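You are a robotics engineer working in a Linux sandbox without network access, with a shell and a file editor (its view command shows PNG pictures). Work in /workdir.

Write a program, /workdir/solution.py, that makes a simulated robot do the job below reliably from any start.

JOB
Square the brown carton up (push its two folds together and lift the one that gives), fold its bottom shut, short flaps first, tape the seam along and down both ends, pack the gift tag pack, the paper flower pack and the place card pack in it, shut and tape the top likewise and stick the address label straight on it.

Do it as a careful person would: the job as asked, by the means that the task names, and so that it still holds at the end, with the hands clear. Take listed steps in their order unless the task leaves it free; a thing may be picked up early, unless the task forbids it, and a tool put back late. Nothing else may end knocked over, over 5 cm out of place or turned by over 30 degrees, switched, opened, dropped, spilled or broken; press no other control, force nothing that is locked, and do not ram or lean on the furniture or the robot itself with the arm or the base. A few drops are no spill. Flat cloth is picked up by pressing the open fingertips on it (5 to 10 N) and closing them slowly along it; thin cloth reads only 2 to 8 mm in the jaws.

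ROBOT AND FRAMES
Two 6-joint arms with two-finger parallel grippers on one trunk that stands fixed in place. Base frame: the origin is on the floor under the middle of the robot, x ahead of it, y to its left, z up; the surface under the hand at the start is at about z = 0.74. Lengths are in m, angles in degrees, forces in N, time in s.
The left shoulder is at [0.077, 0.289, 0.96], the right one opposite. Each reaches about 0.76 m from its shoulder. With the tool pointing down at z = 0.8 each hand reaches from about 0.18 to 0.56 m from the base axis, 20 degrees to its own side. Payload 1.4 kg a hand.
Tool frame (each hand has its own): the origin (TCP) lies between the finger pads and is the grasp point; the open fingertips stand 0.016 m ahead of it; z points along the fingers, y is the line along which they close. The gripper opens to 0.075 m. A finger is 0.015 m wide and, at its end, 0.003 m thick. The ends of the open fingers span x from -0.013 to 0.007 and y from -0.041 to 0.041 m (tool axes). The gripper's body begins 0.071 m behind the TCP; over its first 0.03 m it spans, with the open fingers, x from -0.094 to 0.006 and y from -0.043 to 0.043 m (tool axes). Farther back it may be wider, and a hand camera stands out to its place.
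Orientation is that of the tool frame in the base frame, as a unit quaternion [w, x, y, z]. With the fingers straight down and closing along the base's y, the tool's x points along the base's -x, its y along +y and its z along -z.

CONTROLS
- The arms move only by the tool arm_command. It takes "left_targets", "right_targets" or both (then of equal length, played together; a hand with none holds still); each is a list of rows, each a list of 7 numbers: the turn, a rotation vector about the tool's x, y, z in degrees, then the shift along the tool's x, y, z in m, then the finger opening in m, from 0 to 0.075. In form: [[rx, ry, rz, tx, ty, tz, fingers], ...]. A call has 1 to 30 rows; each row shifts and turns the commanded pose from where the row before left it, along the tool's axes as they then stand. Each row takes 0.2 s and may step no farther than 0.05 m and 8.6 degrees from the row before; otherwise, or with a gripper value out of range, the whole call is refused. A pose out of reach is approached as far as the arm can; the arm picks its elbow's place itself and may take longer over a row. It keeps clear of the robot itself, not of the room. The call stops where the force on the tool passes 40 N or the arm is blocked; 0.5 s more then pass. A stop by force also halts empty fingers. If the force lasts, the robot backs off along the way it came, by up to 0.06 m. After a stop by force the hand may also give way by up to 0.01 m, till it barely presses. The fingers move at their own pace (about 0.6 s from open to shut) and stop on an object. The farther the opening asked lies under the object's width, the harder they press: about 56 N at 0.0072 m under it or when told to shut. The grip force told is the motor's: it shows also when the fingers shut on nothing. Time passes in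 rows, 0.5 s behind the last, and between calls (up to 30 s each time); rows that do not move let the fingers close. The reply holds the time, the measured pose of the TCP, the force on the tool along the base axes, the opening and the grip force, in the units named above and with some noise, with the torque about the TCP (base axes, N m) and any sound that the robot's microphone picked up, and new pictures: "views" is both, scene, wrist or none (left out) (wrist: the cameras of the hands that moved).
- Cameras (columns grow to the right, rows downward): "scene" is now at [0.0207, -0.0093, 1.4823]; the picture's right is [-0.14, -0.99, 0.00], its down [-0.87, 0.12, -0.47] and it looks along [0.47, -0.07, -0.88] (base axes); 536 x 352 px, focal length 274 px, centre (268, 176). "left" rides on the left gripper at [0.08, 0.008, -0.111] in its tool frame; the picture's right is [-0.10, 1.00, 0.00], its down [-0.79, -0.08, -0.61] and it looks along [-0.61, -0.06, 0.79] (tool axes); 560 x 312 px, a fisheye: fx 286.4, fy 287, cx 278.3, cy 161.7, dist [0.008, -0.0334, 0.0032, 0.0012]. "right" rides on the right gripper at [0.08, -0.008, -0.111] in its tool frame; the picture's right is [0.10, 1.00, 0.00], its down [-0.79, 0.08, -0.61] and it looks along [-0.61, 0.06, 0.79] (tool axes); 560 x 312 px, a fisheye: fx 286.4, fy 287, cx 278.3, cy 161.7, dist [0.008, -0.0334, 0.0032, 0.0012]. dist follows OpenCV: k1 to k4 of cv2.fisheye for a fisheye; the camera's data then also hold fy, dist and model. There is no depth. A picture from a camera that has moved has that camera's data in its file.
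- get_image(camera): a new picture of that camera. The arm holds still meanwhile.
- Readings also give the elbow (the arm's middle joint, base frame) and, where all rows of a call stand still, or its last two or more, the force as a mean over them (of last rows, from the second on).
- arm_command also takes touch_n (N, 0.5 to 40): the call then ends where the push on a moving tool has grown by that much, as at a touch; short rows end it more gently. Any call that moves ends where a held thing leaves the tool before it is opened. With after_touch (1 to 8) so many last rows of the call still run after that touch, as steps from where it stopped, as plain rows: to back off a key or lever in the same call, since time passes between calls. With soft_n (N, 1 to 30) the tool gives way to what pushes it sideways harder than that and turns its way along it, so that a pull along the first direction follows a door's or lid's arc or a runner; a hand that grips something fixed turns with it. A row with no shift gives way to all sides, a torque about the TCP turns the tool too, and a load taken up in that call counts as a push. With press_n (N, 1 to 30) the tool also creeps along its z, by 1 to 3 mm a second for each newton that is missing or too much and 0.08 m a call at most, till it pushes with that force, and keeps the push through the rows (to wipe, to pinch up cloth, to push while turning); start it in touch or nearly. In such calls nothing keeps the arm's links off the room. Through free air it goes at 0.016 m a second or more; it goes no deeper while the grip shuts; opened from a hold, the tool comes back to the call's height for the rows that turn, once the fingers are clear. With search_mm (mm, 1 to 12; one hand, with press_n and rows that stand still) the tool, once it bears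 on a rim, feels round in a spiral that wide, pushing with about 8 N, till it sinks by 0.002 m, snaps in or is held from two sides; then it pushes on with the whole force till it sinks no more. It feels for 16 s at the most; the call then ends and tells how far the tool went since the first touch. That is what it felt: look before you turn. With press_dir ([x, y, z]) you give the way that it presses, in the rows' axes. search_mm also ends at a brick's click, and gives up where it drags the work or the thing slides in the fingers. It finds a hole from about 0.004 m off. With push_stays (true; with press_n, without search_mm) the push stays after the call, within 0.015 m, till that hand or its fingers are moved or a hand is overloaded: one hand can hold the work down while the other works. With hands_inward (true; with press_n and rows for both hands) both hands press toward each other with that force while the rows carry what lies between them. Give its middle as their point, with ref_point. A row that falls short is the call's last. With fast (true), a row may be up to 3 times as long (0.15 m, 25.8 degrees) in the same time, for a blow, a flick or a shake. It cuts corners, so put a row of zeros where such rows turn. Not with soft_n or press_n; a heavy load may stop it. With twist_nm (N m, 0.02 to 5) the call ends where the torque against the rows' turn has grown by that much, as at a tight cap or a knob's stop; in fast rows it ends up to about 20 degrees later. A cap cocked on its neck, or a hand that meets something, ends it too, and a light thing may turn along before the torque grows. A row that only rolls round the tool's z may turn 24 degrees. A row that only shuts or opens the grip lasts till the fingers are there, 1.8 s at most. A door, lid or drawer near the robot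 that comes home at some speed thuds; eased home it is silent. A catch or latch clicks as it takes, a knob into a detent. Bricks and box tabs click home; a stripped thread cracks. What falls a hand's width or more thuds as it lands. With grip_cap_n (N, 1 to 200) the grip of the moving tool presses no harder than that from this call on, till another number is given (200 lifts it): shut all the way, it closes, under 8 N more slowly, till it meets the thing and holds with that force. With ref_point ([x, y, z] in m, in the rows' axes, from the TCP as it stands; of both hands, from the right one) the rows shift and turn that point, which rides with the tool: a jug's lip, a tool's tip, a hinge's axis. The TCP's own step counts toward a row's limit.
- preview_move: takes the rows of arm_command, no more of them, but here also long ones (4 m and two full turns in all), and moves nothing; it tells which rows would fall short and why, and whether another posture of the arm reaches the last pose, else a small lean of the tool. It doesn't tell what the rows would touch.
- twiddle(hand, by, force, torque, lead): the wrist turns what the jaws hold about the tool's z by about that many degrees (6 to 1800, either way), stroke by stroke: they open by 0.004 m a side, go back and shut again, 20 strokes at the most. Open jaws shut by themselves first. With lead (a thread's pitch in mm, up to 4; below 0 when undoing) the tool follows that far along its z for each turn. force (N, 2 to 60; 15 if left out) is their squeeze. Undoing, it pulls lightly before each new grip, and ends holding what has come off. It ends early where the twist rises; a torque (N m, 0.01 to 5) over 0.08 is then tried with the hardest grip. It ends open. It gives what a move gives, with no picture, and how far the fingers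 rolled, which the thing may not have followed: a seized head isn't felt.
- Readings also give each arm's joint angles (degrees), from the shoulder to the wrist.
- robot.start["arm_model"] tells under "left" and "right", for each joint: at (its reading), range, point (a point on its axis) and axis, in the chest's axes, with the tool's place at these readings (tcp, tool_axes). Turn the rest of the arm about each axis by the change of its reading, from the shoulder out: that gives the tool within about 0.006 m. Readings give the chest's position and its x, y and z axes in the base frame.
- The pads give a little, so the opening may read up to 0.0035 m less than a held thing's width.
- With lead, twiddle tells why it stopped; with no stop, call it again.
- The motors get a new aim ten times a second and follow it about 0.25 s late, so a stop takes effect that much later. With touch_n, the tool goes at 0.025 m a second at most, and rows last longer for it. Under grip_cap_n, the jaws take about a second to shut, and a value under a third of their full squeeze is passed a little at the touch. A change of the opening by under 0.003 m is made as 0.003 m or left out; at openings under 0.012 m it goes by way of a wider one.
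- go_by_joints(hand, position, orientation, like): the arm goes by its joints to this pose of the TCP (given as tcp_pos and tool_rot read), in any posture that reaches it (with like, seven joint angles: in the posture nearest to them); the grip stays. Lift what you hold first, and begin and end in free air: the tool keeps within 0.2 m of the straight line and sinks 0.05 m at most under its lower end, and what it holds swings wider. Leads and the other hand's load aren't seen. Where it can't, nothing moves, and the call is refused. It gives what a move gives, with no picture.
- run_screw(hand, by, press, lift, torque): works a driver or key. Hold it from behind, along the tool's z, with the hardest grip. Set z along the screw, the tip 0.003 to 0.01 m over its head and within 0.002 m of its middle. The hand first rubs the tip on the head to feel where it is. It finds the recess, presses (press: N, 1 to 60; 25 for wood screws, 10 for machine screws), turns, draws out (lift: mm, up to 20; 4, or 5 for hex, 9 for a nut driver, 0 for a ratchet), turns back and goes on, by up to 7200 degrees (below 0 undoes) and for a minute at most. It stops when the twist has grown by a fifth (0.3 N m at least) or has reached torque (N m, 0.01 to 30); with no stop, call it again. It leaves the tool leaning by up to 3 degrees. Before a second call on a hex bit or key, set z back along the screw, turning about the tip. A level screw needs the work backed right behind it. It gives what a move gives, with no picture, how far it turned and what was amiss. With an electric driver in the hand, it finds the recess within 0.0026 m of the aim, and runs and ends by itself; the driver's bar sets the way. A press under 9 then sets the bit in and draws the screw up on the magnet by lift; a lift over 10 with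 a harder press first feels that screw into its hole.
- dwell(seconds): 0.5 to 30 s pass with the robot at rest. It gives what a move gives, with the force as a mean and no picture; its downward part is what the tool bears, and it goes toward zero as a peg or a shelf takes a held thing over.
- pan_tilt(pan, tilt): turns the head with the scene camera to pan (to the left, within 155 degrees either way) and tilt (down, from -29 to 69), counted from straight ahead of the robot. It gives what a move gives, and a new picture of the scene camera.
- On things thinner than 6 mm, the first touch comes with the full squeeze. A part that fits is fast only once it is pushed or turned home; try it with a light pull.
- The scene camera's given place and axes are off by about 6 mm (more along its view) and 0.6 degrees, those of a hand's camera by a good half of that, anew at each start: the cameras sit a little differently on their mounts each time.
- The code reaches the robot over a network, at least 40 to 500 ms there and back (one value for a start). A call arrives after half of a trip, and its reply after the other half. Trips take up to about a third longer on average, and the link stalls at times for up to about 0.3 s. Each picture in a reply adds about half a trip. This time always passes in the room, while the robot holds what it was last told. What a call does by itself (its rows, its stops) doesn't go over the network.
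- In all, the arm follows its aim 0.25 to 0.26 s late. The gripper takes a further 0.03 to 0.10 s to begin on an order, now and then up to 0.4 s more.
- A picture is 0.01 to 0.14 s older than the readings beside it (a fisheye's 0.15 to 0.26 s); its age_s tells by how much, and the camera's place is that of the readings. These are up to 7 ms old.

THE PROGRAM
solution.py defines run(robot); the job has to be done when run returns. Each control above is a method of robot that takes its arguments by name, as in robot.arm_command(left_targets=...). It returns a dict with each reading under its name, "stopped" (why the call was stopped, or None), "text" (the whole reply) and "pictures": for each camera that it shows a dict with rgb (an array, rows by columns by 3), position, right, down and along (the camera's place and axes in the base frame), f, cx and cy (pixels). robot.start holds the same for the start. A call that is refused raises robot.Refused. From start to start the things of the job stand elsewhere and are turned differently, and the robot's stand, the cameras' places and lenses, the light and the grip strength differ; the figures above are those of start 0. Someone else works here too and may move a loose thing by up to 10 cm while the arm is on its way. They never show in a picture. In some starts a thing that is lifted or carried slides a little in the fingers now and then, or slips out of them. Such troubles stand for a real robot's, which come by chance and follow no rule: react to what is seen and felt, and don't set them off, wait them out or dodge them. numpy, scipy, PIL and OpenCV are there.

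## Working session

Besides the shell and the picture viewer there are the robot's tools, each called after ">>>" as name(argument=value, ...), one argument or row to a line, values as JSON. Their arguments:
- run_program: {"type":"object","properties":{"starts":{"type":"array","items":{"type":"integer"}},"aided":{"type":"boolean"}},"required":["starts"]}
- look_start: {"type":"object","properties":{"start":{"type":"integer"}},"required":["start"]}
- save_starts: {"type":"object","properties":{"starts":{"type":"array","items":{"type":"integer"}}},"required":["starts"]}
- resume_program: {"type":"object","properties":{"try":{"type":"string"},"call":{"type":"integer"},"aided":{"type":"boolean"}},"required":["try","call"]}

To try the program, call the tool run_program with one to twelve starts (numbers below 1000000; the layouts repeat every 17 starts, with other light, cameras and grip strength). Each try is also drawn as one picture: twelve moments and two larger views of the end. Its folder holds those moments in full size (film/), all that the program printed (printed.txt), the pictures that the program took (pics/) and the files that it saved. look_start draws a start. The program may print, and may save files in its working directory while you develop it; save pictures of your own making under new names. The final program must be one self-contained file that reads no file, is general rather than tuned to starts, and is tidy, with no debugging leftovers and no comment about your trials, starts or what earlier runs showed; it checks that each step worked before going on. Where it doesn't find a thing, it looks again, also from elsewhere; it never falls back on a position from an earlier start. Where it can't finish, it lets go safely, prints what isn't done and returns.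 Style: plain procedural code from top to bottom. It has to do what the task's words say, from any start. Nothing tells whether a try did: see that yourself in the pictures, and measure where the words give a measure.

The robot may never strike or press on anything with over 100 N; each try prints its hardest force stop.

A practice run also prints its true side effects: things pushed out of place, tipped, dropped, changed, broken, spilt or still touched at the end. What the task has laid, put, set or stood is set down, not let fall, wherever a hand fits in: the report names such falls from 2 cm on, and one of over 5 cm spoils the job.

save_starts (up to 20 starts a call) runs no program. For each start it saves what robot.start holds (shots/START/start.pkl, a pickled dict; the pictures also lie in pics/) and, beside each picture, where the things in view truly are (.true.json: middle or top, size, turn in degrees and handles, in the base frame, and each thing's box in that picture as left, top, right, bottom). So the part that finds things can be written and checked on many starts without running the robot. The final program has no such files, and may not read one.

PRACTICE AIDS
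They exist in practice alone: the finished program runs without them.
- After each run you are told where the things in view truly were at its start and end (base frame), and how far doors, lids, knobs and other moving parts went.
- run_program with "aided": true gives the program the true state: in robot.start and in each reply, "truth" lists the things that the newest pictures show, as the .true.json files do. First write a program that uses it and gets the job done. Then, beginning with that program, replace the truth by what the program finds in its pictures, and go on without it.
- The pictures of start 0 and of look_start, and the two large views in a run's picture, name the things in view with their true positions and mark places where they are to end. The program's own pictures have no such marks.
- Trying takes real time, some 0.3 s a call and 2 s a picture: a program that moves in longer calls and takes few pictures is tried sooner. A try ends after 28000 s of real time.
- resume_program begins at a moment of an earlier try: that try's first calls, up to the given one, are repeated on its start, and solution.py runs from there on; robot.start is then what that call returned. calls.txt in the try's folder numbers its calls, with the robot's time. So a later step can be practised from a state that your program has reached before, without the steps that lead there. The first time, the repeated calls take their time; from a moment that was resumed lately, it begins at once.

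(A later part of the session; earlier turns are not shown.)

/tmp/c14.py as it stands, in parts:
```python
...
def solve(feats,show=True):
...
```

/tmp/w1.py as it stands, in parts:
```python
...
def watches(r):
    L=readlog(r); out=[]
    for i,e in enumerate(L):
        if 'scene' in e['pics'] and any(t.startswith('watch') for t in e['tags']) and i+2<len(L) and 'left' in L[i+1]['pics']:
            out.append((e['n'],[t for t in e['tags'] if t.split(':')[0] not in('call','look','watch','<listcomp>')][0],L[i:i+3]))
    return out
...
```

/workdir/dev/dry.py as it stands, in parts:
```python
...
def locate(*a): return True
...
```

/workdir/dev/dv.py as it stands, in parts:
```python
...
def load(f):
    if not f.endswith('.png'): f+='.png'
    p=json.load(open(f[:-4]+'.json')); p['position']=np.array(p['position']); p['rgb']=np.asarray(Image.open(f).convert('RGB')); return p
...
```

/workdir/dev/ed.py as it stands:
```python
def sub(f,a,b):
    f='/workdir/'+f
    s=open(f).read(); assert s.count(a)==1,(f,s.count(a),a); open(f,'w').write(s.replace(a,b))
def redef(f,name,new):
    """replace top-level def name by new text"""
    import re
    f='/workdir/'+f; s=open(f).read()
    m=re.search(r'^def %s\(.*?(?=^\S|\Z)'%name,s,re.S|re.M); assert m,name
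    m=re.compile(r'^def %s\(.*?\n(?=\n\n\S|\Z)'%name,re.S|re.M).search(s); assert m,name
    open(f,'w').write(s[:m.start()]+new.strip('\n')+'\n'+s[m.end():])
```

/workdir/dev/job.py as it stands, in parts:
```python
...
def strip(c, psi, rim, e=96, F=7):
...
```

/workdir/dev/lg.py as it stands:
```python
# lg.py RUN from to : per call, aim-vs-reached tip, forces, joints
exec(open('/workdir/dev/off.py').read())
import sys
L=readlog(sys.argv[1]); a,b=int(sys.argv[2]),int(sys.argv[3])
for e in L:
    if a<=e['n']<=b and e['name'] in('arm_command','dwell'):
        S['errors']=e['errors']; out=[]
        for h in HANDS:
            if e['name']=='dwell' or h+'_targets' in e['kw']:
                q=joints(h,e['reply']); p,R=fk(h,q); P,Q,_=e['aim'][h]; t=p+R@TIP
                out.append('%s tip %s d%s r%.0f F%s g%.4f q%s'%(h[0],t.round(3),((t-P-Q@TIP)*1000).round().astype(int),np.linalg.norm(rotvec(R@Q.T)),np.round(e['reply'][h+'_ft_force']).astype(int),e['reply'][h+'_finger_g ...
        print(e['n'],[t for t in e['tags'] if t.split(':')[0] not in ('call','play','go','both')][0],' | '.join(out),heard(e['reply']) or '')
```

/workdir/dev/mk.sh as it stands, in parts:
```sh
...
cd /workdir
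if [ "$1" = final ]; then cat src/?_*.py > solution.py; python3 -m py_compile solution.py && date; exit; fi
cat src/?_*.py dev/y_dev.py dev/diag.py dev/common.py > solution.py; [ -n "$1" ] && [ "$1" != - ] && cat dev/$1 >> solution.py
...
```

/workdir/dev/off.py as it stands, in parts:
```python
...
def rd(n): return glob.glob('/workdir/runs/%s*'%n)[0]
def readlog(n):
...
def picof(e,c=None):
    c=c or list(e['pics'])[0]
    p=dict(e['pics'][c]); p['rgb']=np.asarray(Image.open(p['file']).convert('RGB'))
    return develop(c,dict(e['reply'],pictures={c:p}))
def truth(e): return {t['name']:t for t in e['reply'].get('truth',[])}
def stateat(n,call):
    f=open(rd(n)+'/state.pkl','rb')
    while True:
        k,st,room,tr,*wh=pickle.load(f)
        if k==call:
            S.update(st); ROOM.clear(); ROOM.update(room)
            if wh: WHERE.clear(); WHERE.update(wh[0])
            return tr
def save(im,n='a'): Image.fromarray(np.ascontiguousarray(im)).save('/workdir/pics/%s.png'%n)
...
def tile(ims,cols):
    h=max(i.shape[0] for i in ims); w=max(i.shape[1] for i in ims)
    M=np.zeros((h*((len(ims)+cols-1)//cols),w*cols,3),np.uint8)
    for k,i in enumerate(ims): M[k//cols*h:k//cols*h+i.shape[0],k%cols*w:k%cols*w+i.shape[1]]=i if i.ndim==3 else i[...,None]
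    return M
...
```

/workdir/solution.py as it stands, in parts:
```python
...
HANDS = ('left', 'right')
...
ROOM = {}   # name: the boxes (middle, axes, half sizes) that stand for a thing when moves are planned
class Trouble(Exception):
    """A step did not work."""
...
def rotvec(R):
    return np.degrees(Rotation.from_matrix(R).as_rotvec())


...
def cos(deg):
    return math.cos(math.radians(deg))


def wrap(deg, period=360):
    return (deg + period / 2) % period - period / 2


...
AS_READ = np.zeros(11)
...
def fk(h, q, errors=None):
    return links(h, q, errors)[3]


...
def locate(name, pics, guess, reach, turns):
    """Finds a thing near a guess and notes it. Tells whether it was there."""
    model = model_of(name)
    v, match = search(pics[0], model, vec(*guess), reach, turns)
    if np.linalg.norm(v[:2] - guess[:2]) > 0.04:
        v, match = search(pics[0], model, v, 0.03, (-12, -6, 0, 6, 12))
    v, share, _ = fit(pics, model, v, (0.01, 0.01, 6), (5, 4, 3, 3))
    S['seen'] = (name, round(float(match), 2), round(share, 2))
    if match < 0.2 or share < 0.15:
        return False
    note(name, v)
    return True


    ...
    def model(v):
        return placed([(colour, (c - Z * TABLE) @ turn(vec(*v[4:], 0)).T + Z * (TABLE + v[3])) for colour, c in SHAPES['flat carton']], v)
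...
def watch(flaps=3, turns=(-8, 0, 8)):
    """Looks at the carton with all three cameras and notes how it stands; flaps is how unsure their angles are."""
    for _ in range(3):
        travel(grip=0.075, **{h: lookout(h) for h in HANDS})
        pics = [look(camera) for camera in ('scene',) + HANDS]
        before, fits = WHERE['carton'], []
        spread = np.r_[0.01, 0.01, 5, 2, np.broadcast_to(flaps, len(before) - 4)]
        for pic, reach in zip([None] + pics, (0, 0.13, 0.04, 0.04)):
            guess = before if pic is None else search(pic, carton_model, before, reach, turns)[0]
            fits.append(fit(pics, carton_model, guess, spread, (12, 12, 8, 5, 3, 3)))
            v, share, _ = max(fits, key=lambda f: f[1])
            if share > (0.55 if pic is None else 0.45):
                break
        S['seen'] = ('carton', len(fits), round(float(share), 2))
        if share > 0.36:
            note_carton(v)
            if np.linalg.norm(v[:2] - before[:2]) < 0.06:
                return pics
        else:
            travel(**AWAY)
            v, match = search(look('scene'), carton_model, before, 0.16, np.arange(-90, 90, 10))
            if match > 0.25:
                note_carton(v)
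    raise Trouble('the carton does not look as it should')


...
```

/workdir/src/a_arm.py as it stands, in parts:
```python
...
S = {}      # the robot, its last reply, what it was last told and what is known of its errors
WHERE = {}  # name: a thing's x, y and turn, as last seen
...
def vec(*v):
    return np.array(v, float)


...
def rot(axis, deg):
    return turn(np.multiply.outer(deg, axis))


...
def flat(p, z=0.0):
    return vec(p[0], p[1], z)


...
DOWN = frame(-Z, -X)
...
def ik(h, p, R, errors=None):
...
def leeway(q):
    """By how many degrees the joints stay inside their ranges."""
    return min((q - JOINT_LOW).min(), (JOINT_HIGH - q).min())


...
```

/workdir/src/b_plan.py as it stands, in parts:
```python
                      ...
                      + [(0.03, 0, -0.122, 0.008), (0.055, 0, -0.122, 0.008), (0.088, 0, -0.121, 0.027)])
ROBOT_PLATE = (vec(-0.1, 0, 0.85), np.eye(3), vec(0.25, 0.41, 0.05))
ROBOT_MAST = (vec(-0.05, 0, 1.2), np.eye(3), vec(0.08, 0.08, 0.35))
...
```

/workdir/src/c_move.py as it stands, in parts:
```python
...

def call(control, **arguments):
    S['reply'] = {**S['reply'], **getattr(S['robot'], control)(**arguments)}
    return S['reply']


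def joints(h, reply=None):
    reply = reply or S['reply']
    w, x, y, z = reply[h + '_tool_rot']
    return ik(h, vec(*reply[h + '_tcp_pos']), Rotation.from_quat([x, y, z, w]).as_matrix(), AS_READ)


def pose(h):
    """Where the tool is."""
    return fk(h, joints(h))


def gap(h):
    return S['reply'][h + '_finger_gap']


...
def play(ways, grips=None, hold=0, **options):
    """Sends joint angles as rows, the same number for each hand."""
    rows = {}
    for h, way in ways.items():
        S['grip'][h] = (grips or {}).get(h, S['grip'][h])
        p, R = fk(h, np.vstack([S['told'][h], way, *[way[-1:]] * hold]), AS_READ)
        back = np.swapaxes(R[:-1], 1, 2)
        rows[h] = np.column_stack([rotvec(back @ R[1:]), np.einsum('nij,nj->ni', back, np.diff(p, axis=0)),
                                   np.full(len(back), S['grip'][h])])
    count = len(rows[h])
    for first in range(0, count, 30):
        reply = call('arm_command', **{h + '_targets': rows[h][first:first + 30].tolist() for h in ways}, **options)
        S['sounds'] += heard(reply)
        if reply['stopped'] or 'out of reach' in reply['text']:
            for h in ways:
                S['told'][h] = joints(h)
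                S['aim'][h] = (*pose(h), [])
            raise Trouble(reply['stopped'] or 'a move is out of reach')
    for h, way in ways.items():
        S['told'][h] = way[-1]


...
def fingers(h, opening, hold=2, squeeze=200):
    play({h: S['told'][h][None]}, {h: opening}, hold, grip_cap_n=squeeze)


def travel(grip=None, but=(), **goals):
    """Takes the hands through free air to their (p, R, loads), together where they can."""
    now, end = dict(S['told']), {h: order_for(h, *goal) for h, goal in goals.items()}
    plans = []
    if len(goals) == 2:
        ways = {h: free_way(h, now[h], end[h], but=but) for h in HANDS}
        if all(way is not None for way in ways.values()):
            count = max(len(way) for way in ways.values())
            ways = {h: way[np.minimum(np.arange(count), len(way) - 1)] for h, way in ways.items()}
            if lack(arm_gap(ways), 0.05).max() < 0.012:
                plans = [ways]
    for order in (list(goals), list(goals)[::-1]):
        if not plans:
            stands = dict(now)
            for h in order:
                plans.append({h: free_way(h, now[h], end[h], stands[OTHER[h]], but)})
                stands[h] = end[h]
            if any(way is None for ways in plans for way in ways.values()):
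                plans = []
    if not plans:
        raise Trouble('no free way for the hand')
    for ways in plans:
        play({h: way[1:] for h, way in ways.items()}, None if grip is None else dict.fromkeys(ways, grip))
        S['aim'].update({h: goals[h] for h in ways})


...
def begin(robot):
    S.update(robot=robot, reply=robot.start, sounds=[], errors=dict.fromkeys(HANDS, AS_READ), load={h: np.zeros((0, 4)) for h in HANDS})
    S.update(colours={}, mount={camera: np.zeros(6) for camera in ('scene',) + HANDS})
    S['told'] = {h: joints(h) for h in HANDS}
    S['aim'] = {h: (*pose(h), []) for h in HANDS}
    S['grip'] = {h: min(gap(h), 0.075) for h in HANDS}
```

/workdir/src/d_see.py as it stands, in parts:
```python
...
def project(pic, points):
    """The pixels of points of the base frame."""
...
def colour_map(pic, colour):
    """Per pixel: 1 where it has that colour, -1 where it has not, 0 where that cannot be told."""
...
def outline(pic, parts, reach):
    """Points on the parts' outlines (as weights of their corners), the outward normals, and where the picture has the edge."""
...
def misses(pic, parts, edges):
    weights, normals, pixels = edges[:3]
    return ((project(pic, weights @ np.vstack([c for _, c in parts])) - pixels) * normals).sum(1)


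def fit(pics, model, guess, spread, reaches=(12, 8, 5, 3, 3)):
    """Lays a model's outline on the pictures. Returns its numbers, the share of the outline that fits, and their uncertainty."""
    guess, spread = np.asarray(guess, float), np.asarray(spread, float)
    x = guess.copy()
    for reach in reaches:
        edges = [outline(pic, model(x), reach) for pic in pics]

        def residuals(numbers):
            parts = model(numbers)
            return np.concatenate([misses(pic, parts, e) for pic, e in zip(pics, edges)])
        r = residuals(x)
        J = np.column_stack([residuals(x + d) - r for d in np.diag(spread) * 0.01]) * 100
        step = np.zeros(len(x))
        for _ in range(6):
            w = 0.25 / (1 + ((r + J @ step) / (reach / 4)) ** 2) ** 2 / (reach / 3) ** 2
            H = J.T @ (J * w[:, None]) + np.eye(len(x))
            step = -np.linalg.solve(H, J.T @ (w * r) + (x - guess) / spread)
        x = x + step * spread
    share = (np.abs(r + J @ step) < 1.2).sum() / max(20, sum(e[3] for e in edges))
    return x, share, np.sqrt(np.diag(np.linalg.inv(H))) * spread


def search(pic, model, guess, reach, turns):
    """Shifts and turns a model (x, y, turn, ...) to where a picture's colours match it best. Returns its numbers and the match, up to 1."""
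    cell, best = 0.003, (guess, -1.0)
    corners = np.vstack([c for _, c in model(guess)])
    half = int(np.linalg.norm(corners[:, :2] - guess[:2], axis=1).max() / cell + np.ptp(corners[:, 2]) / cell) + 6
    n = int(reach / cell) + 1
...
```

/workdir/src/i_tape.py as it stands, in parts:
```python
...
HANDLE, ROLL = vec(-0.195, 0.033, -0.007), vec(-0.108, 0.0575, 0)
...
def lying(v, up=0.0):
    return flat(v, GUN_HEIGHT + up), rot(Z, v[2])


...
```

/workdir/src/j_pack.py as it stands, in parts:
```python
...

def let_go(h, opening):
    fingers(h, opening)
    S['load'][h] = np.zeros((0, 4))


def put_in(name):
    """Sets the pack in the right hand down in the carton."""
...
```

View /workdir/pics/a.png

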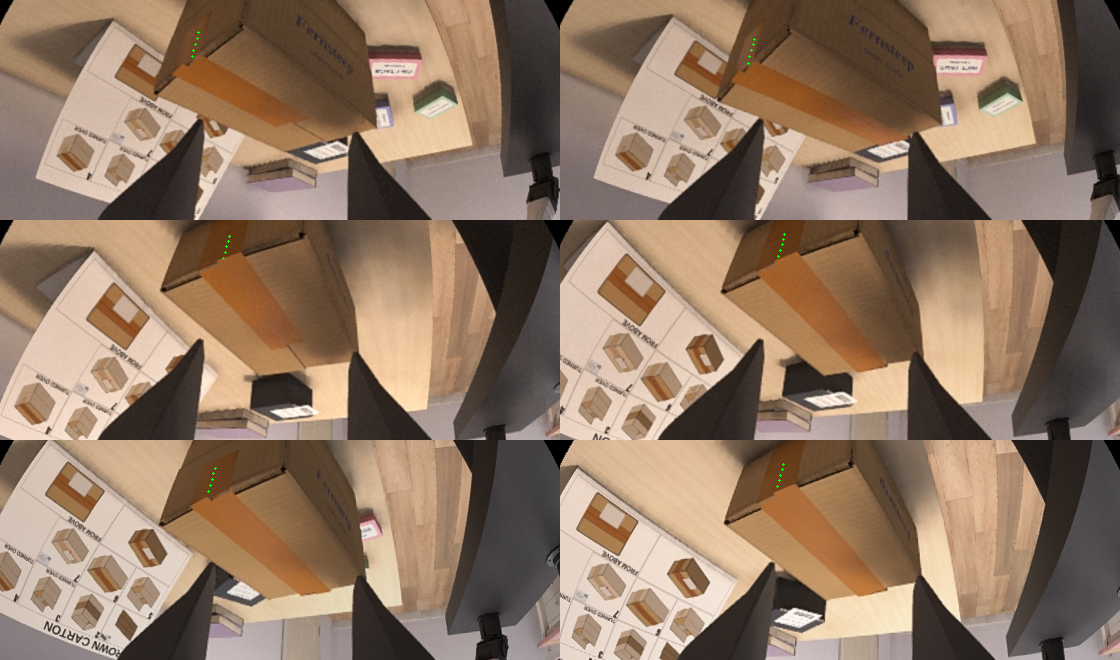

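```bash
cd /workdir && python3 dev/lg.py 076_start15 50 80 | cut -c1-210; python3 dev/lg.py 076_start9 64 76 | cut -c1-210;  python3 - <<'E'
exec(open('/workdir/dev/off.py').read())
for r in ('076_start15','076_start9','076_start0','076_start10'):
    L=readlog(r)
    for e in L[40:84]:
        if 'scene' in e['pics']:
            T=stateat(r,e['n']+1); c=T['brown carton']; v=WHERE['flat carton']; m = flat(c['centre']) - rot(Z, c['yaw'] + 90) @ Y * 0.075
            print(r,e['n'],[t for t in e['tags'] if t.split(':')[0] not in('call','look')][:3],((v[:2]-m[:2])*1000).round(),round(v[2]-c['yaw']-90,1),[t['now'] for n,t in truth(e).items() if n.endswith('wall')])
E
```

```text
50 lay_gun:1201 r tip [ 0.362 -0.598  0.75 ] d[-2 -1  2] r0 F[ 1 -1  6] g0.0218 q[50 84 48] 
51 fingers:341 r tip [ 0.363 -0.597  0.749] d[-1  0  1] r0 F[0 0 0] g0.0598 q[50 84 48] 
52 lay_gun:1203 r tip [ 0.364 -0.597  0.836] d[ 1  0 -2] r0 F[-2  1 -2] g0.0598 q[43 76 64] 
53 travel:366 l tip [ 0.318 -0.003  0.798] d[ 167 -560 -183] r73 F[-2  2  1] g0.0000 q[ 26 115  20] | r tip [ 0.32  -0.243  0.799] d[-44 354 -39] r45 F[ 3  0 -1] g0.0000 q[ 12 135  23] 
55 line_up:943 l tip [ 0.317 -0.004  0.763] d[-2  0 -2] r0 F[0 0 1] g0.0000 q[ 31 117  13] | r tip [ 0.32  -0.242  0.766] d[0 1 1] r0 F[0 0 1] g0.0000 q[ 18 138  14] 
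56 line_up:944 l tip [ 0.318 -0.002  0.749] d[-1  2  0] r0 F[-2  2 14] g0.0000 q[ 33 118  10] | r tip [ 0.319 -0.243  0.752] d[-1  1  3] r1 F[-1 -8 28] g0.0000 q[ 22 138  11] 
57 line_up:945 l tip [0.401 0.002 0.747] d[-9  6 -2] r2 F[-6  3 11] g0.0000 q[45 95 24] | r tip [ 0.373 -0.237  0.753] d[-38   6   4] r9 F[-10  -2  20] g0.0000 q[ 35 115  29] 
58 line_up:946 l tip [ 0.41  -0.003  0.799] d[ 0  1 -1] r0 F[ 0 -1 -1] g0.0000 q[39 92 30] | r tip [ 0.409 -0.241  0.8  ] d[-1  2  0] r1 F[-1 -1 -1] g0.0000 q[ 28 112  30] 
59 travel:366 l tip [0.346 0.176 0.905] d[-63 180 105] r21 F[ 2 -1  1] g0.0000 q[  3 115  47] | r tip [ 0.347 -0.426  0.904] d[ -63 -182  104] r21 F[ 3 -1  1] g0.0000 q[  3 116  45] 
61 travel:366 l tip [0.402 0.082 0.787] d[  57  -95 -118] r22 F[ 0 -1  1] g0.0000 q[ 28 117  11] | r tip [ 0.391 -0.322  0.786] d[  45  101 -119] r22 F[2 0 0] g0.0000 q[ 24 124  19] 
63 ease_creases:995 l tip [0.404 0.082 0.756] d[1 0 1] r0 F[0 0 2] g0.0000 q[ 33 119   4] | r tip [ 0.39  -0.322  0.755] d[-1  1  0] r0 F[-1  0  2] g0.0000 q[ 29 125  12] 
64 ease_creases:996 l tip [0.404 0.083 0.738] d[1 1 2] r0 F[-5  2 12] g0.0000 q[ 36 119   1] | r tip [ 0.39  -0.321  0.744] d[-1  1  8] r1 F[-5 -7 24] g0.0000 q[ 32 125  11] 
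65 ease_creases:999 l tip [0.402 0.077 0.74 ] d[0 1 1] r0 F[0 1 2] g0.0000 q[ 36 119   2] | r tip [ 0.391 -0.315  0.755] d[0 1 0] r0 F[ 0 -1  0] g0.0000 q[ 29 126  12] 
66 ease_creases:1001 l tip [0.403 0.072 0.74 ] d[0 0 2] r1 F[ 0  5 -1] g0.0000 q[ 36 119   1] | r tip [ 0.391 -0.296  0.754] d[0 3 0] r1 F[-2 -5  0] g0.0000 q[ 29 127  10] 
67 ease_creases:1004 l tip [0.403 0.072 0.74 ] d[ 1 -1  1] r1 F[2 3 1] g0.0000 q[ 36 118   1] | r tip [ 0.393 -0.251  0.858] d[0 4 2] r1 F[-2 -3  1] g0.0000 q[ 12 122  29] 
68 ease_creases:1007 l tip [0.403 0.072 0.74 ] d[ 1 -1  1] r1 F[ 2  4 -1] g0.0000 q[ 36 118   1] | r tip [ 0.393 -0.251  0.859] d[0 5 2] r1 F[-1 -3  1] g0.0000 q[ 12 122  29] 
69 ease_creases:1008 l tip [0.403 0.072 0.74 ] d[ 1 -1  1] r1 F[1 3 1] g0.0000 q[ 36 119   1] | r tip [ 0.393 -0.297  0.767] d[1 4 3] r1 F[-1 -3  1] g0.0000 q[ 27 126  12] 
70 ease_creases:1009 l tip [0.403 0.085 0.787] d[0 1 0] r0 F[ 1 -1 -3] g0.0000 q[ 27 118  10] | r tip [ 0.391 -0.324  0.793] d[ 0  0 -1] r0 F[ 0  1 -2] g0.0000 q[ 23 123  21] 
71 travel:366 l tip [0.397 0.077 0.791] d[-6 -7  4] r2 F[1 1 0] g0.0000 q[ 27 117  13] | r tip [ 0.385 -0.319  0.79 ] d[-6  5 -3] r19 F[ 3  0 -1] g0.0000 q[ 18 128  17] 
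73 square:1034 l tip [0.397 0.076 0.754] d[ 1 -1  1] r0 F[-2  2  2] g0.0000 q[ 32 119   5] | r tip [ 0.385 -0.319  0.756] d[0 1 3] r0 F[0 0 1] g0.0000 q[ 24 130   9] 
74 square:1035 l tip [0.396 0.053 0.752] d[  0 -17   9] r5 F[-3  6  5] g0.0000 q[ 34 119   1] | r tip [ 0.385 -0.281  0.745] d[-1 21  1] r6 F[-1 -6  2] g0.0000 q[ 26 131   6] 
75 square:1037 l tip [0.401 0.066 0.769] d[ 4 -4  9] r2 F[-4 12 21] g0.0000 q[ 31 118   6] | r tip [ 0.38  -0.222  0.918] d[ -9 -49  31] r15 F[ -1 -24   7] g0.0000 q[28 92 70] 
76 square:1042 l tip [0.396 0.015 0.759] d[ 1 -2  3] r1 F[2 0 1] g0.0000 q[ 36 120 -10] | r tip [ 0.392 -0.169  0.87 ] d[  3  24 -18] r8 F[-4 -3  0] g0.0000 q[33 91 62] 
77 square:1044 l tip [0.401 0.226 0.94 ] d[0 1 0] r0 F[ 0  0 -1] g0.0000 q[  8 106  48] 
78 square:1045 r tip [ 0.394 -0.09   0.83 ] d[ 2 10 -8] r3 F[ 3  4 -1] g0.0000 q[48 73 69] 
79 square:1046 l tip [0.401 0.226 0.941] d[0 1 1] r0 F[ 0  0 -1] g0.0000 q[  8 106  48] | r tip [ 0.393 -0.09   0.83 ] d[ 2 10 -8] r3 F[ 1  1 -1] g0.0000 q[48 74 69] 
80 square:1047 r tip [ 0.388 -0.29   0.939] d[ 2  0 -1] r0 F[ 0  0 -1] g0.0000 q[  6 106  52] 
64 ease_creases:999 l tip [ 0.471 -0.062  0.743] d[1 0 1] r0 F[-2  2  1] g0.0000 q[55 79 16] | r tip [ 0.444 -0.452  0.753] d[1 0 1] r0 F[-1  0  0] g0.0000 q[46 94 33] 
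65 ease_creases:1001 l tip [ 0.47  -0.066  0.743] d[ 1 -1  1] r1 F[4 3 2] g0.0000 q[55 78 16] | r tip [ 0.443 -0.435  0.751] d[-1  2  0] r0 F[ 1 -6 -2] g0.0000 q[44 97 30] 
66 ease_creases:1004 l tip [ 0.473 -0.067  0.743] d[ 3 -2  1] r1 F[2 2 1] g0.0000 q[55 78 15] | r tip [ 0.447 -0.389  0.856] d[0 4 2] r1 F[-3 -2  0] g0.0000 q[29 96 44] 
67 ease_creases:1007 l tip [ 0.473 -0.067  0.743] d[ 3 -2  1] r1 F[2 3 0] g0.0000 q[55 78 15] | r tip [ 0.447 -0.388  0.856] d[0 4 3] r1 F[ 0 -3  0] g0.0000 q[29 95 44] 
68 ease_creases:1008 l tip [ 0.472 -0.067  0.743] d[ 2 -2  1] r0 F[2 2 1] g0.0000 q[55 78 16] | r tip [ 0.444 -0.436  0.764] d[1 2 3] r1 F[ 1 -4  2] g0.0000 q[43 96 33] 
69 ease_creases:1009 l tip [ 0.471 -0.053  0.788] d[ 1  0 -2] r0 F[ 0  0 -1] g0.0000 q[49 79 22] | r tip [ 0.442 -0.462  0.79 ] d[0 0 0] r0 F[ 1  0 -2] g0.0000 q[42 90 41] 
70 travel:366 l tip [ 0.465 -0.061  0.791] d[-5 -8  1] r2 F[-1  0  0] g0.0000 q[49 77 24] | r tip [ 0.438 -0.457  0.79 ] d[-4  4  0] r19 F[-2  1 -1] g0.0000 q[ 33 103  28] 
72 square:1034 l tip [ 0.465 -0.061  0.754] d[ 1 -1  1] r0 F[-1  1  1] g0.0000 q[53 79 19] | r tip [ 0.438 -0.458  0.754] d[ 2 -1  1] r0 F[0 0 2] g0.0000 q[ 38 105  21] 
73 square:1035 l tip [ 0.462 -0.071  0.744] d[-1 -3  1] r1 F[-3 16  6] g0.0000 q[55 77 18] | r tip [ 0.439 -0.435  0.746] d[1 4 2] r2 F[ -3 -16   4] g0.0000 q[ 38 108  19] 
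74 square:1037 l tip [ 0.463 -0.066  0.755] d[ 0  2 -5] r1 F[ 1  1 -3] g0.0000 q[54 77 20] | r tip [ 0.449 -0.308  0.887] d[2 2 0] r1 F[-4 -5  1] g0.0000 q[25 97 46] 
75 square:1042 l tip [ 0.459 -0.114  0.751] d[-1  6 -5] r2 F[ 4 -2 -2] g0.0000 q[56 80  7] | r tip [ 0.445 -0.319  0.875] d[  0  10 -13] r4 F[-4 -5  0] g0.0000 q[28 98 45] 
76 square:1044 l tip [0.477 0.087 0.94 ] d[2 0 0] r0 F[ 1 -1 -1] g0.0000 q[25 84 43] ['thud']
076_start15 42 ['get_ready:782', 'run:1548', 'run:1718'] [2. 2.] 0.1 [2.0]
076_start15 54 ['has_moved:895', 'has_moved:1631', 'line_up:941'] [2. 2.] 0.1 [2.0, 2.0, 178.0]
076_start15 60 ['find_flat_carton:954', 'find_flat_carton:1626', 'line_up:948'] [74.  5.] -1.6 [2.0, 2.0, 178.0]
076_start15 62 ['has_moved:895', 'has_moved:1631', 'reach_folds:963'] [74.  5.] -1.6 [2.0, 2.0, 178.0]
076_start15 72 ['has_moved:895', 'has_moved:1631', 'reach_folds:963'] [74.  5.] -1.6 [8.4, 8.4, 171.6]
076_start15 82 ['watch:871', 'watch:1614', 'square:1051'] [ -6. -27.] 0.4 [175.6, 4.4, 4.4]
076_start9 41 ['get_ready:782', 'run:1548', 'run:1718'] [5. 0.] 0.1 [178.0]
076_start9 53 ['has_moved:895', 'has_moved:1631', 'line_up:941'] [5. 0.] 0.1 [2.0, 2.0, 178.0]
076_start9 59 ['find_flat_carton:954', 'find_flat_carton:1626', 'line_up:948'] [6. 1.] 0.0 [2.0, 2.0, 178.0]
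076_start9 61 ['has_moved:895', 'has_moved:1631', 'reach_folds:963'] [6. 1.] 0.0 [2.0, 2.0, 178.0]
076_start9 71 ['has_moved:895', 'has_moved:1631', 'reach_folds:963'] [ 4. -6.] 0.0 [8.3, 8.3, 171.7]
076_start9 81 ['watch:871', 'watch:1614', 'square:1051'] [ 6. 29.] 2.0 [87.7, 92.3, 92.3]
076_start0 41 ['get_ready:782', 'run:1548', 'run:1718'] [-4. -2.] 0.1 [178.0]
076_start0 53 ['has_moved:895', 'has_moved:1631', 'reach_folds:963'] [-4. -2.] 0.1 [2.0, 2.0, 178.0]
076_start0 63 ['has_moved:895', 'has_moved:1631', 'reach_folds:963'] [-5. -7.] 0.1 [8.2, 8.2, 171.8]
076_start0 73 ['watch:871', 'watch:1614', 'square:1051'] [-2. 27.] 1.1 [87.7, 92.3, 92.3]
076_start0 78 ['has_moved:895', 'has_moved:1631', 'approach:909'] [-2. 27.] 1.1 [87.7, 92.3, 92.3]
076_start10 41 ['get_ready:782', 'run:1548', 'run:1718'] [-2.  3.] 0.3 [178.0, 2.0]
076_start10 53 ['has_moved:895', 'has_moved:1631', 'line_up:941'] [-2.  3.] 0.3 [2.0, 2.0, 178.0]
076_start10 59 ['find_flat_carton:954', 'find_flat_carton:1626', 'line_up:948'] [-2.  2.] 0.3 [2.0, 2.0, 178.0]
076_start10 61 ['has_moved:895', 'has_moved:1631', 'reach_folds:963'] [-2.  2.] 0.3 [2.0, 2.0, 178.0]
076_start10 71 ['has_moved:895', 'has_moved:1631', 'reach_folds:963'] [-3. -3.] 0.3 [8.2, 8.2, 171.8]
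076_start10 81 ['watch:871', 'watch:1614', 'square:1051'] [-3. 33.] 3.3 [87.7, 92.3, 92.3]
```

```bash
cd /workdir && ls shots | tr '\n' ' '; python3 - <<'E'
exec(open('/workdir/dev/off.py').read())
L=readlog('077_start42'); E=[e for e in L if 'scene' in e['pics']]
stateat('077_start42',5); print(list(WHERE))
ims=[]
for e in E:
    S['colours'].pop('scene',None); p=picof(e); t=truth(e).get('paper flower pack')
    c=project(p,vec(0.212,0.163,0.774)).astype(int)
    x0,y0=c[0]-50,c[1]-35
    g=np.dstack([(colour_map(p,'green')*127+128).astype(np.uint8)]*3)
    ims+=[cv2.resize(i[max(y0,0):y0+70,x0:x0+100],None,fx=3,fy=3,interpolation=cv2.INTER_NEAREST) for i in (p['rgb'],g)]
    if e is E[0]: print(p['rgb'][c[1],c[0]-18:c[0]+19:3].tolist()); print(p['green'][c[1],c[0]-18:c[0]+19:3],p['warm'][c[1],c[0]-18:c[0]+19:3])
    print(locate('paper flower pack',[p],(0.38,0.05,0),0.35,np.arange(-90,90,15)),S['seen'])
M=tile(ims,4)
l=np.asarray(Image.open(rd('077_start42')+'/pics/000_left.png').convert('RGB')); r=np.asarray(Image.open(rd('077_start42')+'/pics/000_right.png').convert('RGB'))
save(np.vstack([M,np.pad(np.hstack([l,r]),((0,0),(0,80),(0,0)))]))
E
```

```text
0 1 10 11 12 13 14 15 16 2 3 4 5 6 7 8 9 ['flat carton', 'gun', 'feeder', 'gift tag pack', 'place card pack']
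[[255, 255, 227], [255, 255, 223], [254, 251, 219], [255, 255, 254], [255, 254, 255], [255, 254, 255], [255, 254, 255], [255, 254, 255], [255, 255, 255], [255, 255, 255], [255, 255, 255], [112, 94, 75], [105, 80, 56]]
[ 0.0623  0.0687  0.0622  0.0221  0.0169  0.0169  0.0169  0.0169  0.0207  0.0207  0.0207 -0.0054 -0.019 ] [-0.5013 -0.4842 -0.4705 -0.6101 -0.6139 -0.6139 -0.6139 -0.6139 -0.6139 -0.6139 -0.6139 -0.2452 -0.0454]
False ('paper flower pack', 0.06, np.float64(0.05))
False ('paper flower pack', 0.02, np.float64(0.0))
False ('paper flower pack', 0.07, np.float64(0.05))
False ('paper flower pack', 0.08, np.float64(0.1))
```

View /workdir/pics/a.png

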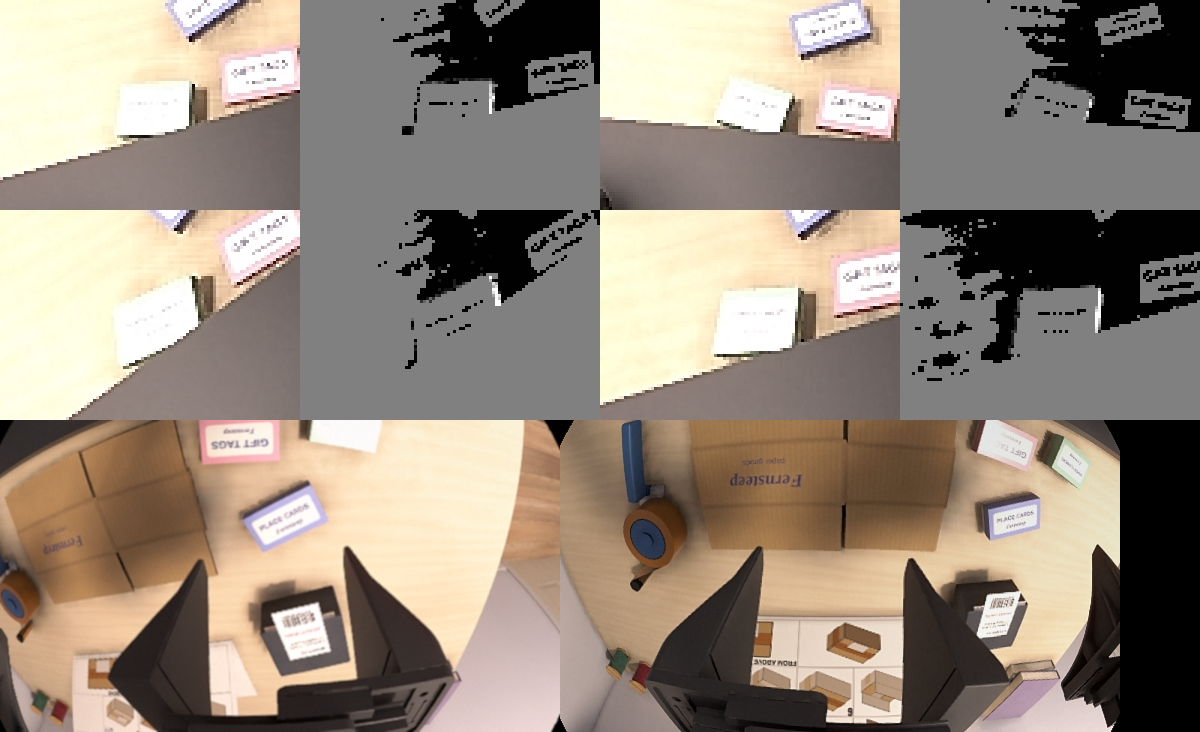

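```bash
cd /workdir && cat > /tmp/g1.py <<'E'
exec(open('/workdir/dev/off.py').read())
land=[(0.491,-0.621,60),(0.566,-0.504,86),(0.517,-0.626,112),(0.595,-0.658,91),(0.504,-0.693,84),(0.524,-0.649,101),(0.52,-0.695,96),(0.51,-0.69,120),(0.45,-0.55,130),(0.58,-0.6,70),(0.4,-0.6,100)]
h=math.degrees(math.atan2(-0.585+0.3,0.32))+78; park=np.r_[(vec(0.38,-0.585,0)-rot(Z,h)@HANDLE)[:2],h]
print(park)
for g in land:
    v=np.r_[(flat(g)+rot(Z,g[2])@vec(0.141,-0.05,0))[:2],g[2]]
    out=[]
    for flip,lean,x in [(0,0,-0.2),(0,20,-0.2),(0,38,-0.2),(180,15,-0.19),(180,0,-0.19),(180,-15,-0.2),(180,-30,-0.22),(180,-40,-0.24)]:
        row=[]
        for aside in (0,-20,-35):
            R=rot(X,aside)@rot(Y,-lean)@rot(Z,flip)@DOWN; at=vec(x,0.033,-0.005)
            row.append('%d/%d'%tuple(np.clip([leeway(ik('right',o+G@at,G@R)) for o,G in (lying(v,0.02),lying(park,0.02))],-9,9)))
        out.append(' '.join(row))
    print(g,'|'.join(out))
E
python3 /tmp/g1.py; python3 dev/v.py 040_start0 2 0.8 f-1
```

```text
[ 0.5567 -0.4961 36.3109]
(0.491, -0.621, 60) -9/9 9/9 9/9|-9/9 9/9 9/9|-9/9 0/9 -1/9|-9/9 9/9 9/9|-9/9 9/9 9/9|-9/9 9/9 9/9|-9/9 9/6 9/6|-9/5 9/2 9/1
(0.566, -0.504, 86) -9/9 6/9 7/9|-9/9 -2/9 -2/9|-9/9 -9/9 -9/9|-9/9 -9/9 9/9|-9/9 9/9 9/9|-9/9 9/9 9/9|-9/9 9/6 9/6|-9/5 9/2 9/1
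(0.517, -0.626, 112) -9/9 -9/9 -9/9|-9/9 -9/9 -9/9|-9/9 -9/9 -9/9|-9/9 -9/9 -9/9|-9/9 -9/9 -9/9|-9/9 -9/9 -9/9|-9/9 9/6 9/6|-9/5 9/2 9/1
(0.595, -0.658, 91) -9/9 -9/9 -9/9|-9/9 -9/9 -9/9|-9/9 -9/9 -9/9|-9/9 -9/9 -9/9|-9/9 -9/9 -9/9|-9/9 -9/9 -9/9|-9/9 -9/6 -9/6|-9/5 -9/2 -9/1
(0.504, -0.693, 84) -9/9 -9/9 -9/9|-9/9 -9/9 -9/9|-9/9 -9/9 -9/9|-9/9 -9/9 -9/9|-9/9 -9/9 -9/9|-9/9 -9/9 9/9|-9/9 -9/6 9/6|-9/5 5/2 9/1
(0.524, -0.649, 101) -9/9 -9/9 -9/9|-9/9 -9/9 -9/9|-9/9 -9/9 -9/9|-9/9 -9/9 -9/9|-9/9 -9/9 -9/9|-9/9 -9/9 -9/9|-9/9 -9/6 9/6|-9/5 9/2 9/1
(0.52, -0.695, 96) -9/9 -9/9 -9/9|-9/9 -9/9 -9/9|-9/9 -9/9 -9/9|-9/9 -9/9 -9/9|-9/9 -9/9 -9/9|-9/9 -9/9 -9/9|-9/9 -9/6 7/6|-9/5 -9/2 9/1
(0.51, -0.69, 120) -9/9 -9/9 -9/9|-9/9 -9/9 -9/9|-9/9 -9/9 -9/9|-9/9 -9/9 -9/9|-9/9 -9/9 -9/9|-9/9 -9/9 -9/9|-9/9 -9/6 -9/6|-9/5 -9/2 -9/1
(0.45, -0.55, 130) -9/9 -9/9 -9/9|-9/9 -9/9 -9/9|-9/9 -9/9 -9/9|-9/9 -9/9 -9/9|-9/9 -9/9 2/9|9/9 9/9 9/9|9/9 9/6 9/6|9/5 9/2 9/1
(0.58, -0.6, 70) -9/9 -9/9 9/9|-9/9 -9/9 7/9|-9/9 -9/9 -9/9|-9/9 -9/9 -9/9|-9/9 -9/9 9/9|-9/9 -9/9 9/9|-9/9 -8/6 9/6|-9/5 0/2 9/1
(0.4, -0.6, 100) -9/9 -9/9 -9/9|-9/9 -9/9 -9/9|-9/9 -9/9 -9/9|-9/9 -9/9 -2/9|-9/9 9/9 9/9|9/9 9/9 9/9|9/9 9/6 9/6|9/5 9/2 9/1
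/workdir/runs/040_start0 7 (512, 320)
```

View /workdir/pics/a.png

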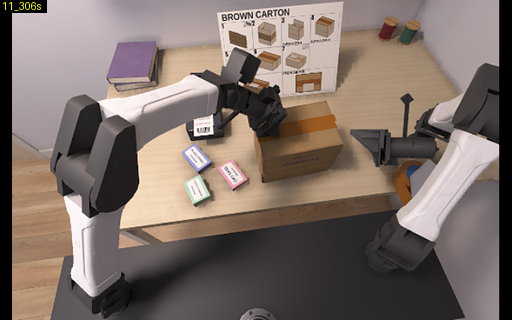

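```bash
cd /workdir && cp -r src bak/src077 && python3 - <<'E'
import pickle
s=pickle.load(open('/workdir/shots/0/start.pkl','rb')); print([k for k in s])
exec(open('/workdir/dev/ed.py').read())
redef('src/c_move.py','call','''
def call(control, **arguments):
    try:
        S['reply'] = {**S['reply'], **getattr(S['robot'], control)(**arguments)}
    except S['robot'].Refused as refusal:
        raise Trouble(str(refusal))
    return S['reply']
''')
redef('src/c_move.py','heard','''
def lag(h, q):
    """How far the tool is from where these joint angles put it, in cm or in pairs of degrees."""
    (p, R), (P, Q) = pose(h), fk(h, q)
    return max(100 * np.linalg.norm(P - p), np.linalg.norm(rotvec(R.T @ Q)) / 2)


def take_as_told(h):
    S['told'][h] = joints(h)
    S['aim'][h] = (*pose(h), [])


def anchor(h):
    """Rows are steps from the commanded pose. Where the count of that has gone astray, it is set anew."""
    if lag(h, S['told'][h]) > 1:
        take_as_told(h)
        call('go_by_joints', hand=h, position=S['reply'][h + '_tcp_pos'], orientation=S['reply'][h + '_tool_rot'], like=S['reply'][h + '_joint angles'])
''')
sub('src/c_move.py','''        S['sounds'] += heard(reply)
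        if reply['stopped'] or 'out of reach' in reply['text']:
            for h in ways:
                S['told'][h] = joints(h)
                S['aim'][h] = (*pose(h), [])
            raise''','''        S['sounds'] += heard(reply)  #dev
        if reply['stopped'] or ('out of reach' in reply['text'] and any(lag(h, ways[h][:first + 30][-1]) > 3 for h in ways)):
            for h in ways:
                take_as_told(h)
            raise''')
sub('src/c_move.py','''    now, end = dict(S['told']), {h: order_for''','''    for h in goals:
        anchor(h)
    now, end = dict(S['told']), {h: order_for''')
sub('src/c_move.py','''    S.update(robot=robot, reply=robot.start, sounds=[], errors=dict.fromkeys(HANDS, AS_READ), load={h: np.zeros((0, 4)) for h in HANDS})
    S.update(colours={}, mount={camera: np.zeros(6) for camera in ('scene',) + HANDS})
    S['told'] = {h: joints(h) for h in HANDS}
    S['aim'] = {h: (*pose(h), []) for h in HANDS}
    S['grip'] = {h: min(gap(h), 0.075) for h in HANDS}
''','''    for known in (S, WHERE, ROOM):
        known.clear()
    S.update(robot=robot, reply=robot.start, told={}, aim={}, colours={}, guesses=[], errors=dict.fromkeys(HANDS, AS_READ))
    S.update(load=dict.fromkeys(HANDS, NO_LOAD), mount=dict.fromkeys(('scene',) + HANDS, np.zeros(6)))
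    S['grip'] = {h: min(gap(h), 0.075) for h in HANDS}
    S['sounds'] = []  #dev
    for h in HANDS:
        take_as_told(h)
''')
sub('src/c_move.py','''def travel(grip''','''def let_go(h, opening):
    fingers(h, opening)
    S['load'][h] = NO_LOAD


def travel(grip''')
sub('src/j_pack.py','''def let_go(h, opening):
    fingers(h, opening)
    S['load'][h] = np.zeros((0, 4))


''','')
sub('src/b_plan.py','''ROBOT_PLATE =''','''NO_LOAD = np.zeros((0, 4))
ROBOT_PLATE =''')
redef('src/d_see.py','fit','''
def fit(pics, model, guess, spread, reaches=(12, 8, 5, 3, 3)):
    """Lays a model's outline on the pictures. Returns its numbers and the share of the outline that fits.

    The cameras never agree exactly, so each of several pictures may shift by a few pixels."""
    count = len(guess)
    slack = [0.7 if pic['camera'] == 'scene' else 2.0 for pic in pics[:None if len(pics) > 1 else 0]]
    guess, spread = np.r_[guess, np.zeros(2 * len(slack))], np.r_[spread, np.repeat(slack, 2)]

    def shifted(x):
        return [dict(pic, cx=pic['cx'] + dx, cy=pic['cy'] + dy) for pic, (dx, dy) in zip(pics, x[count:].reshape(-1, 2))] or pics

    def residuals(x):
        parts = model(x[:count])
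        return np.concatenate([misses(pic, parts, e) for pic, e in zip(shifted(x), edges)])
    x = guess.copy()
    for reach in reaches:
        edges = [outline(pic, model(x[:count]), reach) for pic in shifted(x)]
        r = residuals(x)
        J = np.column_stack([residuals(x + d) - r for d in np.diag(spread) * 0.01]) * 100
        step = np.zeros(len(x))
        for _ in range(6):
            w = 0.25 / (1 + ((r + J @ step) / (reach / 4)) ** 2) ** 2 / (reach / 3) ** 2
            step = -np.linalg.solve(J.T @ (J * w[:, None]) + np.eye(len(x)), J.T @ (w * r) + (x - guess) / spread)
        x = x + step * spread
    return x[:count], (np.abs(r + J @ step) < 1.2).sum() / max(20, sum(e[3] for e in edges))
''')
E
cat >> dev/y_dev.py <<'E'


def heard(reply):
    return [w.strip() for line in reply['text'].split('\n') if line.startswith('heard:') for w in line[6:].split(',')]
E
cat >> dev/off.py <<'E'
def heard(reply):
    return [w.strip() for line in reply['text'].split('\n') if line.startswith('heard:') for w in line[6:].split(',')]
E
sed -i 's/v, share, _ = fit(/v, share = fit(/; s/v, share, _ = max(fits/v, share = max(fits/' src/*.py
sed -i 's/cat src\/?_\*.py > solution.py;/cat src\/?_*.py | grep -v "#dev$" > solution.py;/' dev/mk.sh; head -5 dev/mk.sh
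cat > /tmp/w4.py <<'E'
__name__='x'
exec(open('/tmp/w1.py').read())
def true_v(T):
    c=T['brown carton']; a=[t['now'] if 'back' not in n else 180 - t['now'] for n, t in T.items() if n.endswith('wall')]
    if S['stance']=='lying' and len(WHERE['carton'])>8: m=flat(c['centre']) + rot(Z, c['yaw']) @ X * 0.076 * cos(a[0])
    elif S['stance']=='lying': m=flat(c['centre'])
    else:
        s=(1 if c['centre'][2] > 0.83 else -1); m=flat(c['centre']) + rot(Z, c['yaw']) @ vec(0.076*cos(a[0]),0.077*s,0)
    return m,c['yaw']+90,a[0]-90
for r in sys.argv[1:]:
    out=[]
    for n,tag,E in watches(r):
        try: T=stateat(r,n+2)
        except EOFError: continue
        v=WHERE['carton'].copy(); pics=[picof(e) for e in E]
        m,yaw,sh=true_v(T); t0=time.time()
        w,share=fit(pics,carton_model,v,np.r_[0.01,0.01,5,2,[4]*(len(v)-4)],(12,12,8,5,3,3))
        out.append('%d %.2f %s%.0f'%(n,share,((w[:2]-m[:2])*1000).round().astype(int),wrap(w[2]-yaw,180)))
    print(r,' | '.join(out),time.time()-t0)
E
python3 /tmp/w4.py 076_start10 076_start9 076_start0 076_start15
```

```text
['stopped', 'text', 't', 'left_tcp_pos', 'left_tool_rot', 'left_ft_force', 'left_ft_torque', 'left_finger_gap', 'left_gripper_force', 'left_joint angles', 'left_elbow', 'right_tcp_pos', 'right_tool_rot', 'right_ft_force', 'right_ft_torque', 'right_finger_gap', 'right_gripper_force', 'right_joint angles', 'right_elbow', 'chest position', 'chest axes', 'head pan, tilt', 'pictures', 'arm_model']
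#!/bin/bash
# mk.sh [X.py] [RUNDIR CALL]: dev build; mk.sh final: clean build
cd /workdir
if [ "$1" = final ]; then cat src/?_*.py | grep -v "#dev$" > solution.py; python3 -m py_compile solution.py && date; exit; fi
cat src/?_*.py dev/y_dev.py dev/diag.py dev/common.py > solution.py; [ -n "$1" ] && [ "$1" != - ] && cat dev/$1 >> solution.py
076_start10 81 0.50 [-2 -2]-2 | 94 0.61 [1 0]-1 | 102 0.61 [0 0]-1 | 112 0.56 [-1  2]-0 | 122 0.67 [-2  0]0 | 152 0.64 [-3  2]0 | 161 0.41 [-2  3]-0 | 170 0.61 [-1  4]-0 | 200 0.55 [-5  0]-0 | 211 0.46 [-2  4]-1 | 224 0.64 [-1  4]0 | 232 0.64 [-1  3]0 | 240 0.64 [0 2]0 | 303 0.56 [-1  3]1 | 313 0.63 [0 1]0 | 323 0.60 [-2  5]0 | 353 0.69 [-2  3]0 | 362 0.71 [-3  3]0 | 371 0.68 [-1  1]-1 | 401 0.56 [-3  1]-1 | 427 0.62 [-2  0]-1 0.21224069595336914
076_start9 81 0.69 [ 4 -2]-0 | 94 0.69 [ 5 -1]-0 | 102 0.55 [ 4 -2]-0 | 112 0.54 [ 3 -3]0 | 122 0.71 [ 3 -1]0 | 152 0.69 [3 0]-0 | 161 0.64 [3 1]-1 | 170 0.68 [3 1]-0 | 179 0.68 [2 3]-1 | 209 0.64 [ 4 -1]0 | 220 0.03 [-39  21]-5 | 226 0.65 [3 4]-1 | 239 0.70 [ 5 -1]-0 | 247 0.58 [ 5 -3]-0 | 255 0.56 [ 6 -1]-0 | 314 0.56 [6 2]-1 | 324 0.55 [5 0]-1 | 334 0.72 [4 2]-1 | 364 0.72 [4 0]-0 | 373 0.75 [ 3 -2]-0 | 382 0.74 [4 1]-0 | 412 0.65 [4 0]-1 | 440 0.69 [4 0]-1 0.2317829132080078
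076_start0 73 0.63 [ 1 -3]-0 | 86 0.68 [2 0]-0 | 94 0.61 [ 1 -2]-1 | 104 0.62 [ 1 -2]-0 | 114 0.69 [-2 -1]1 | 144 0.67 [-1 -2]1 | 153 0.59 [ 1 -1]0 | 162 0.64 [ 0 -1]1 | 171 0.68 [-1 -1]0 | 201 0.63 [ 0 -2]-0 | 212 0.71 [ 0 -1]-0 | 225 0.76 [0 1]1 | 233 0.68 [ 1 -2]1 | 241 0.69 [ 1 -1]1 | 300 0.66 [0 0]1 | 310 0.60 [ 0 -3]1 | 320 0.69 [ 0 -3]1 0.19156932830810547
076_start15 82 0.14 [ 4 -8]1 | 88 0.03 [-57 -14]-89 | 94 0.08 [-77 -11]89 0.4071629047393799
```

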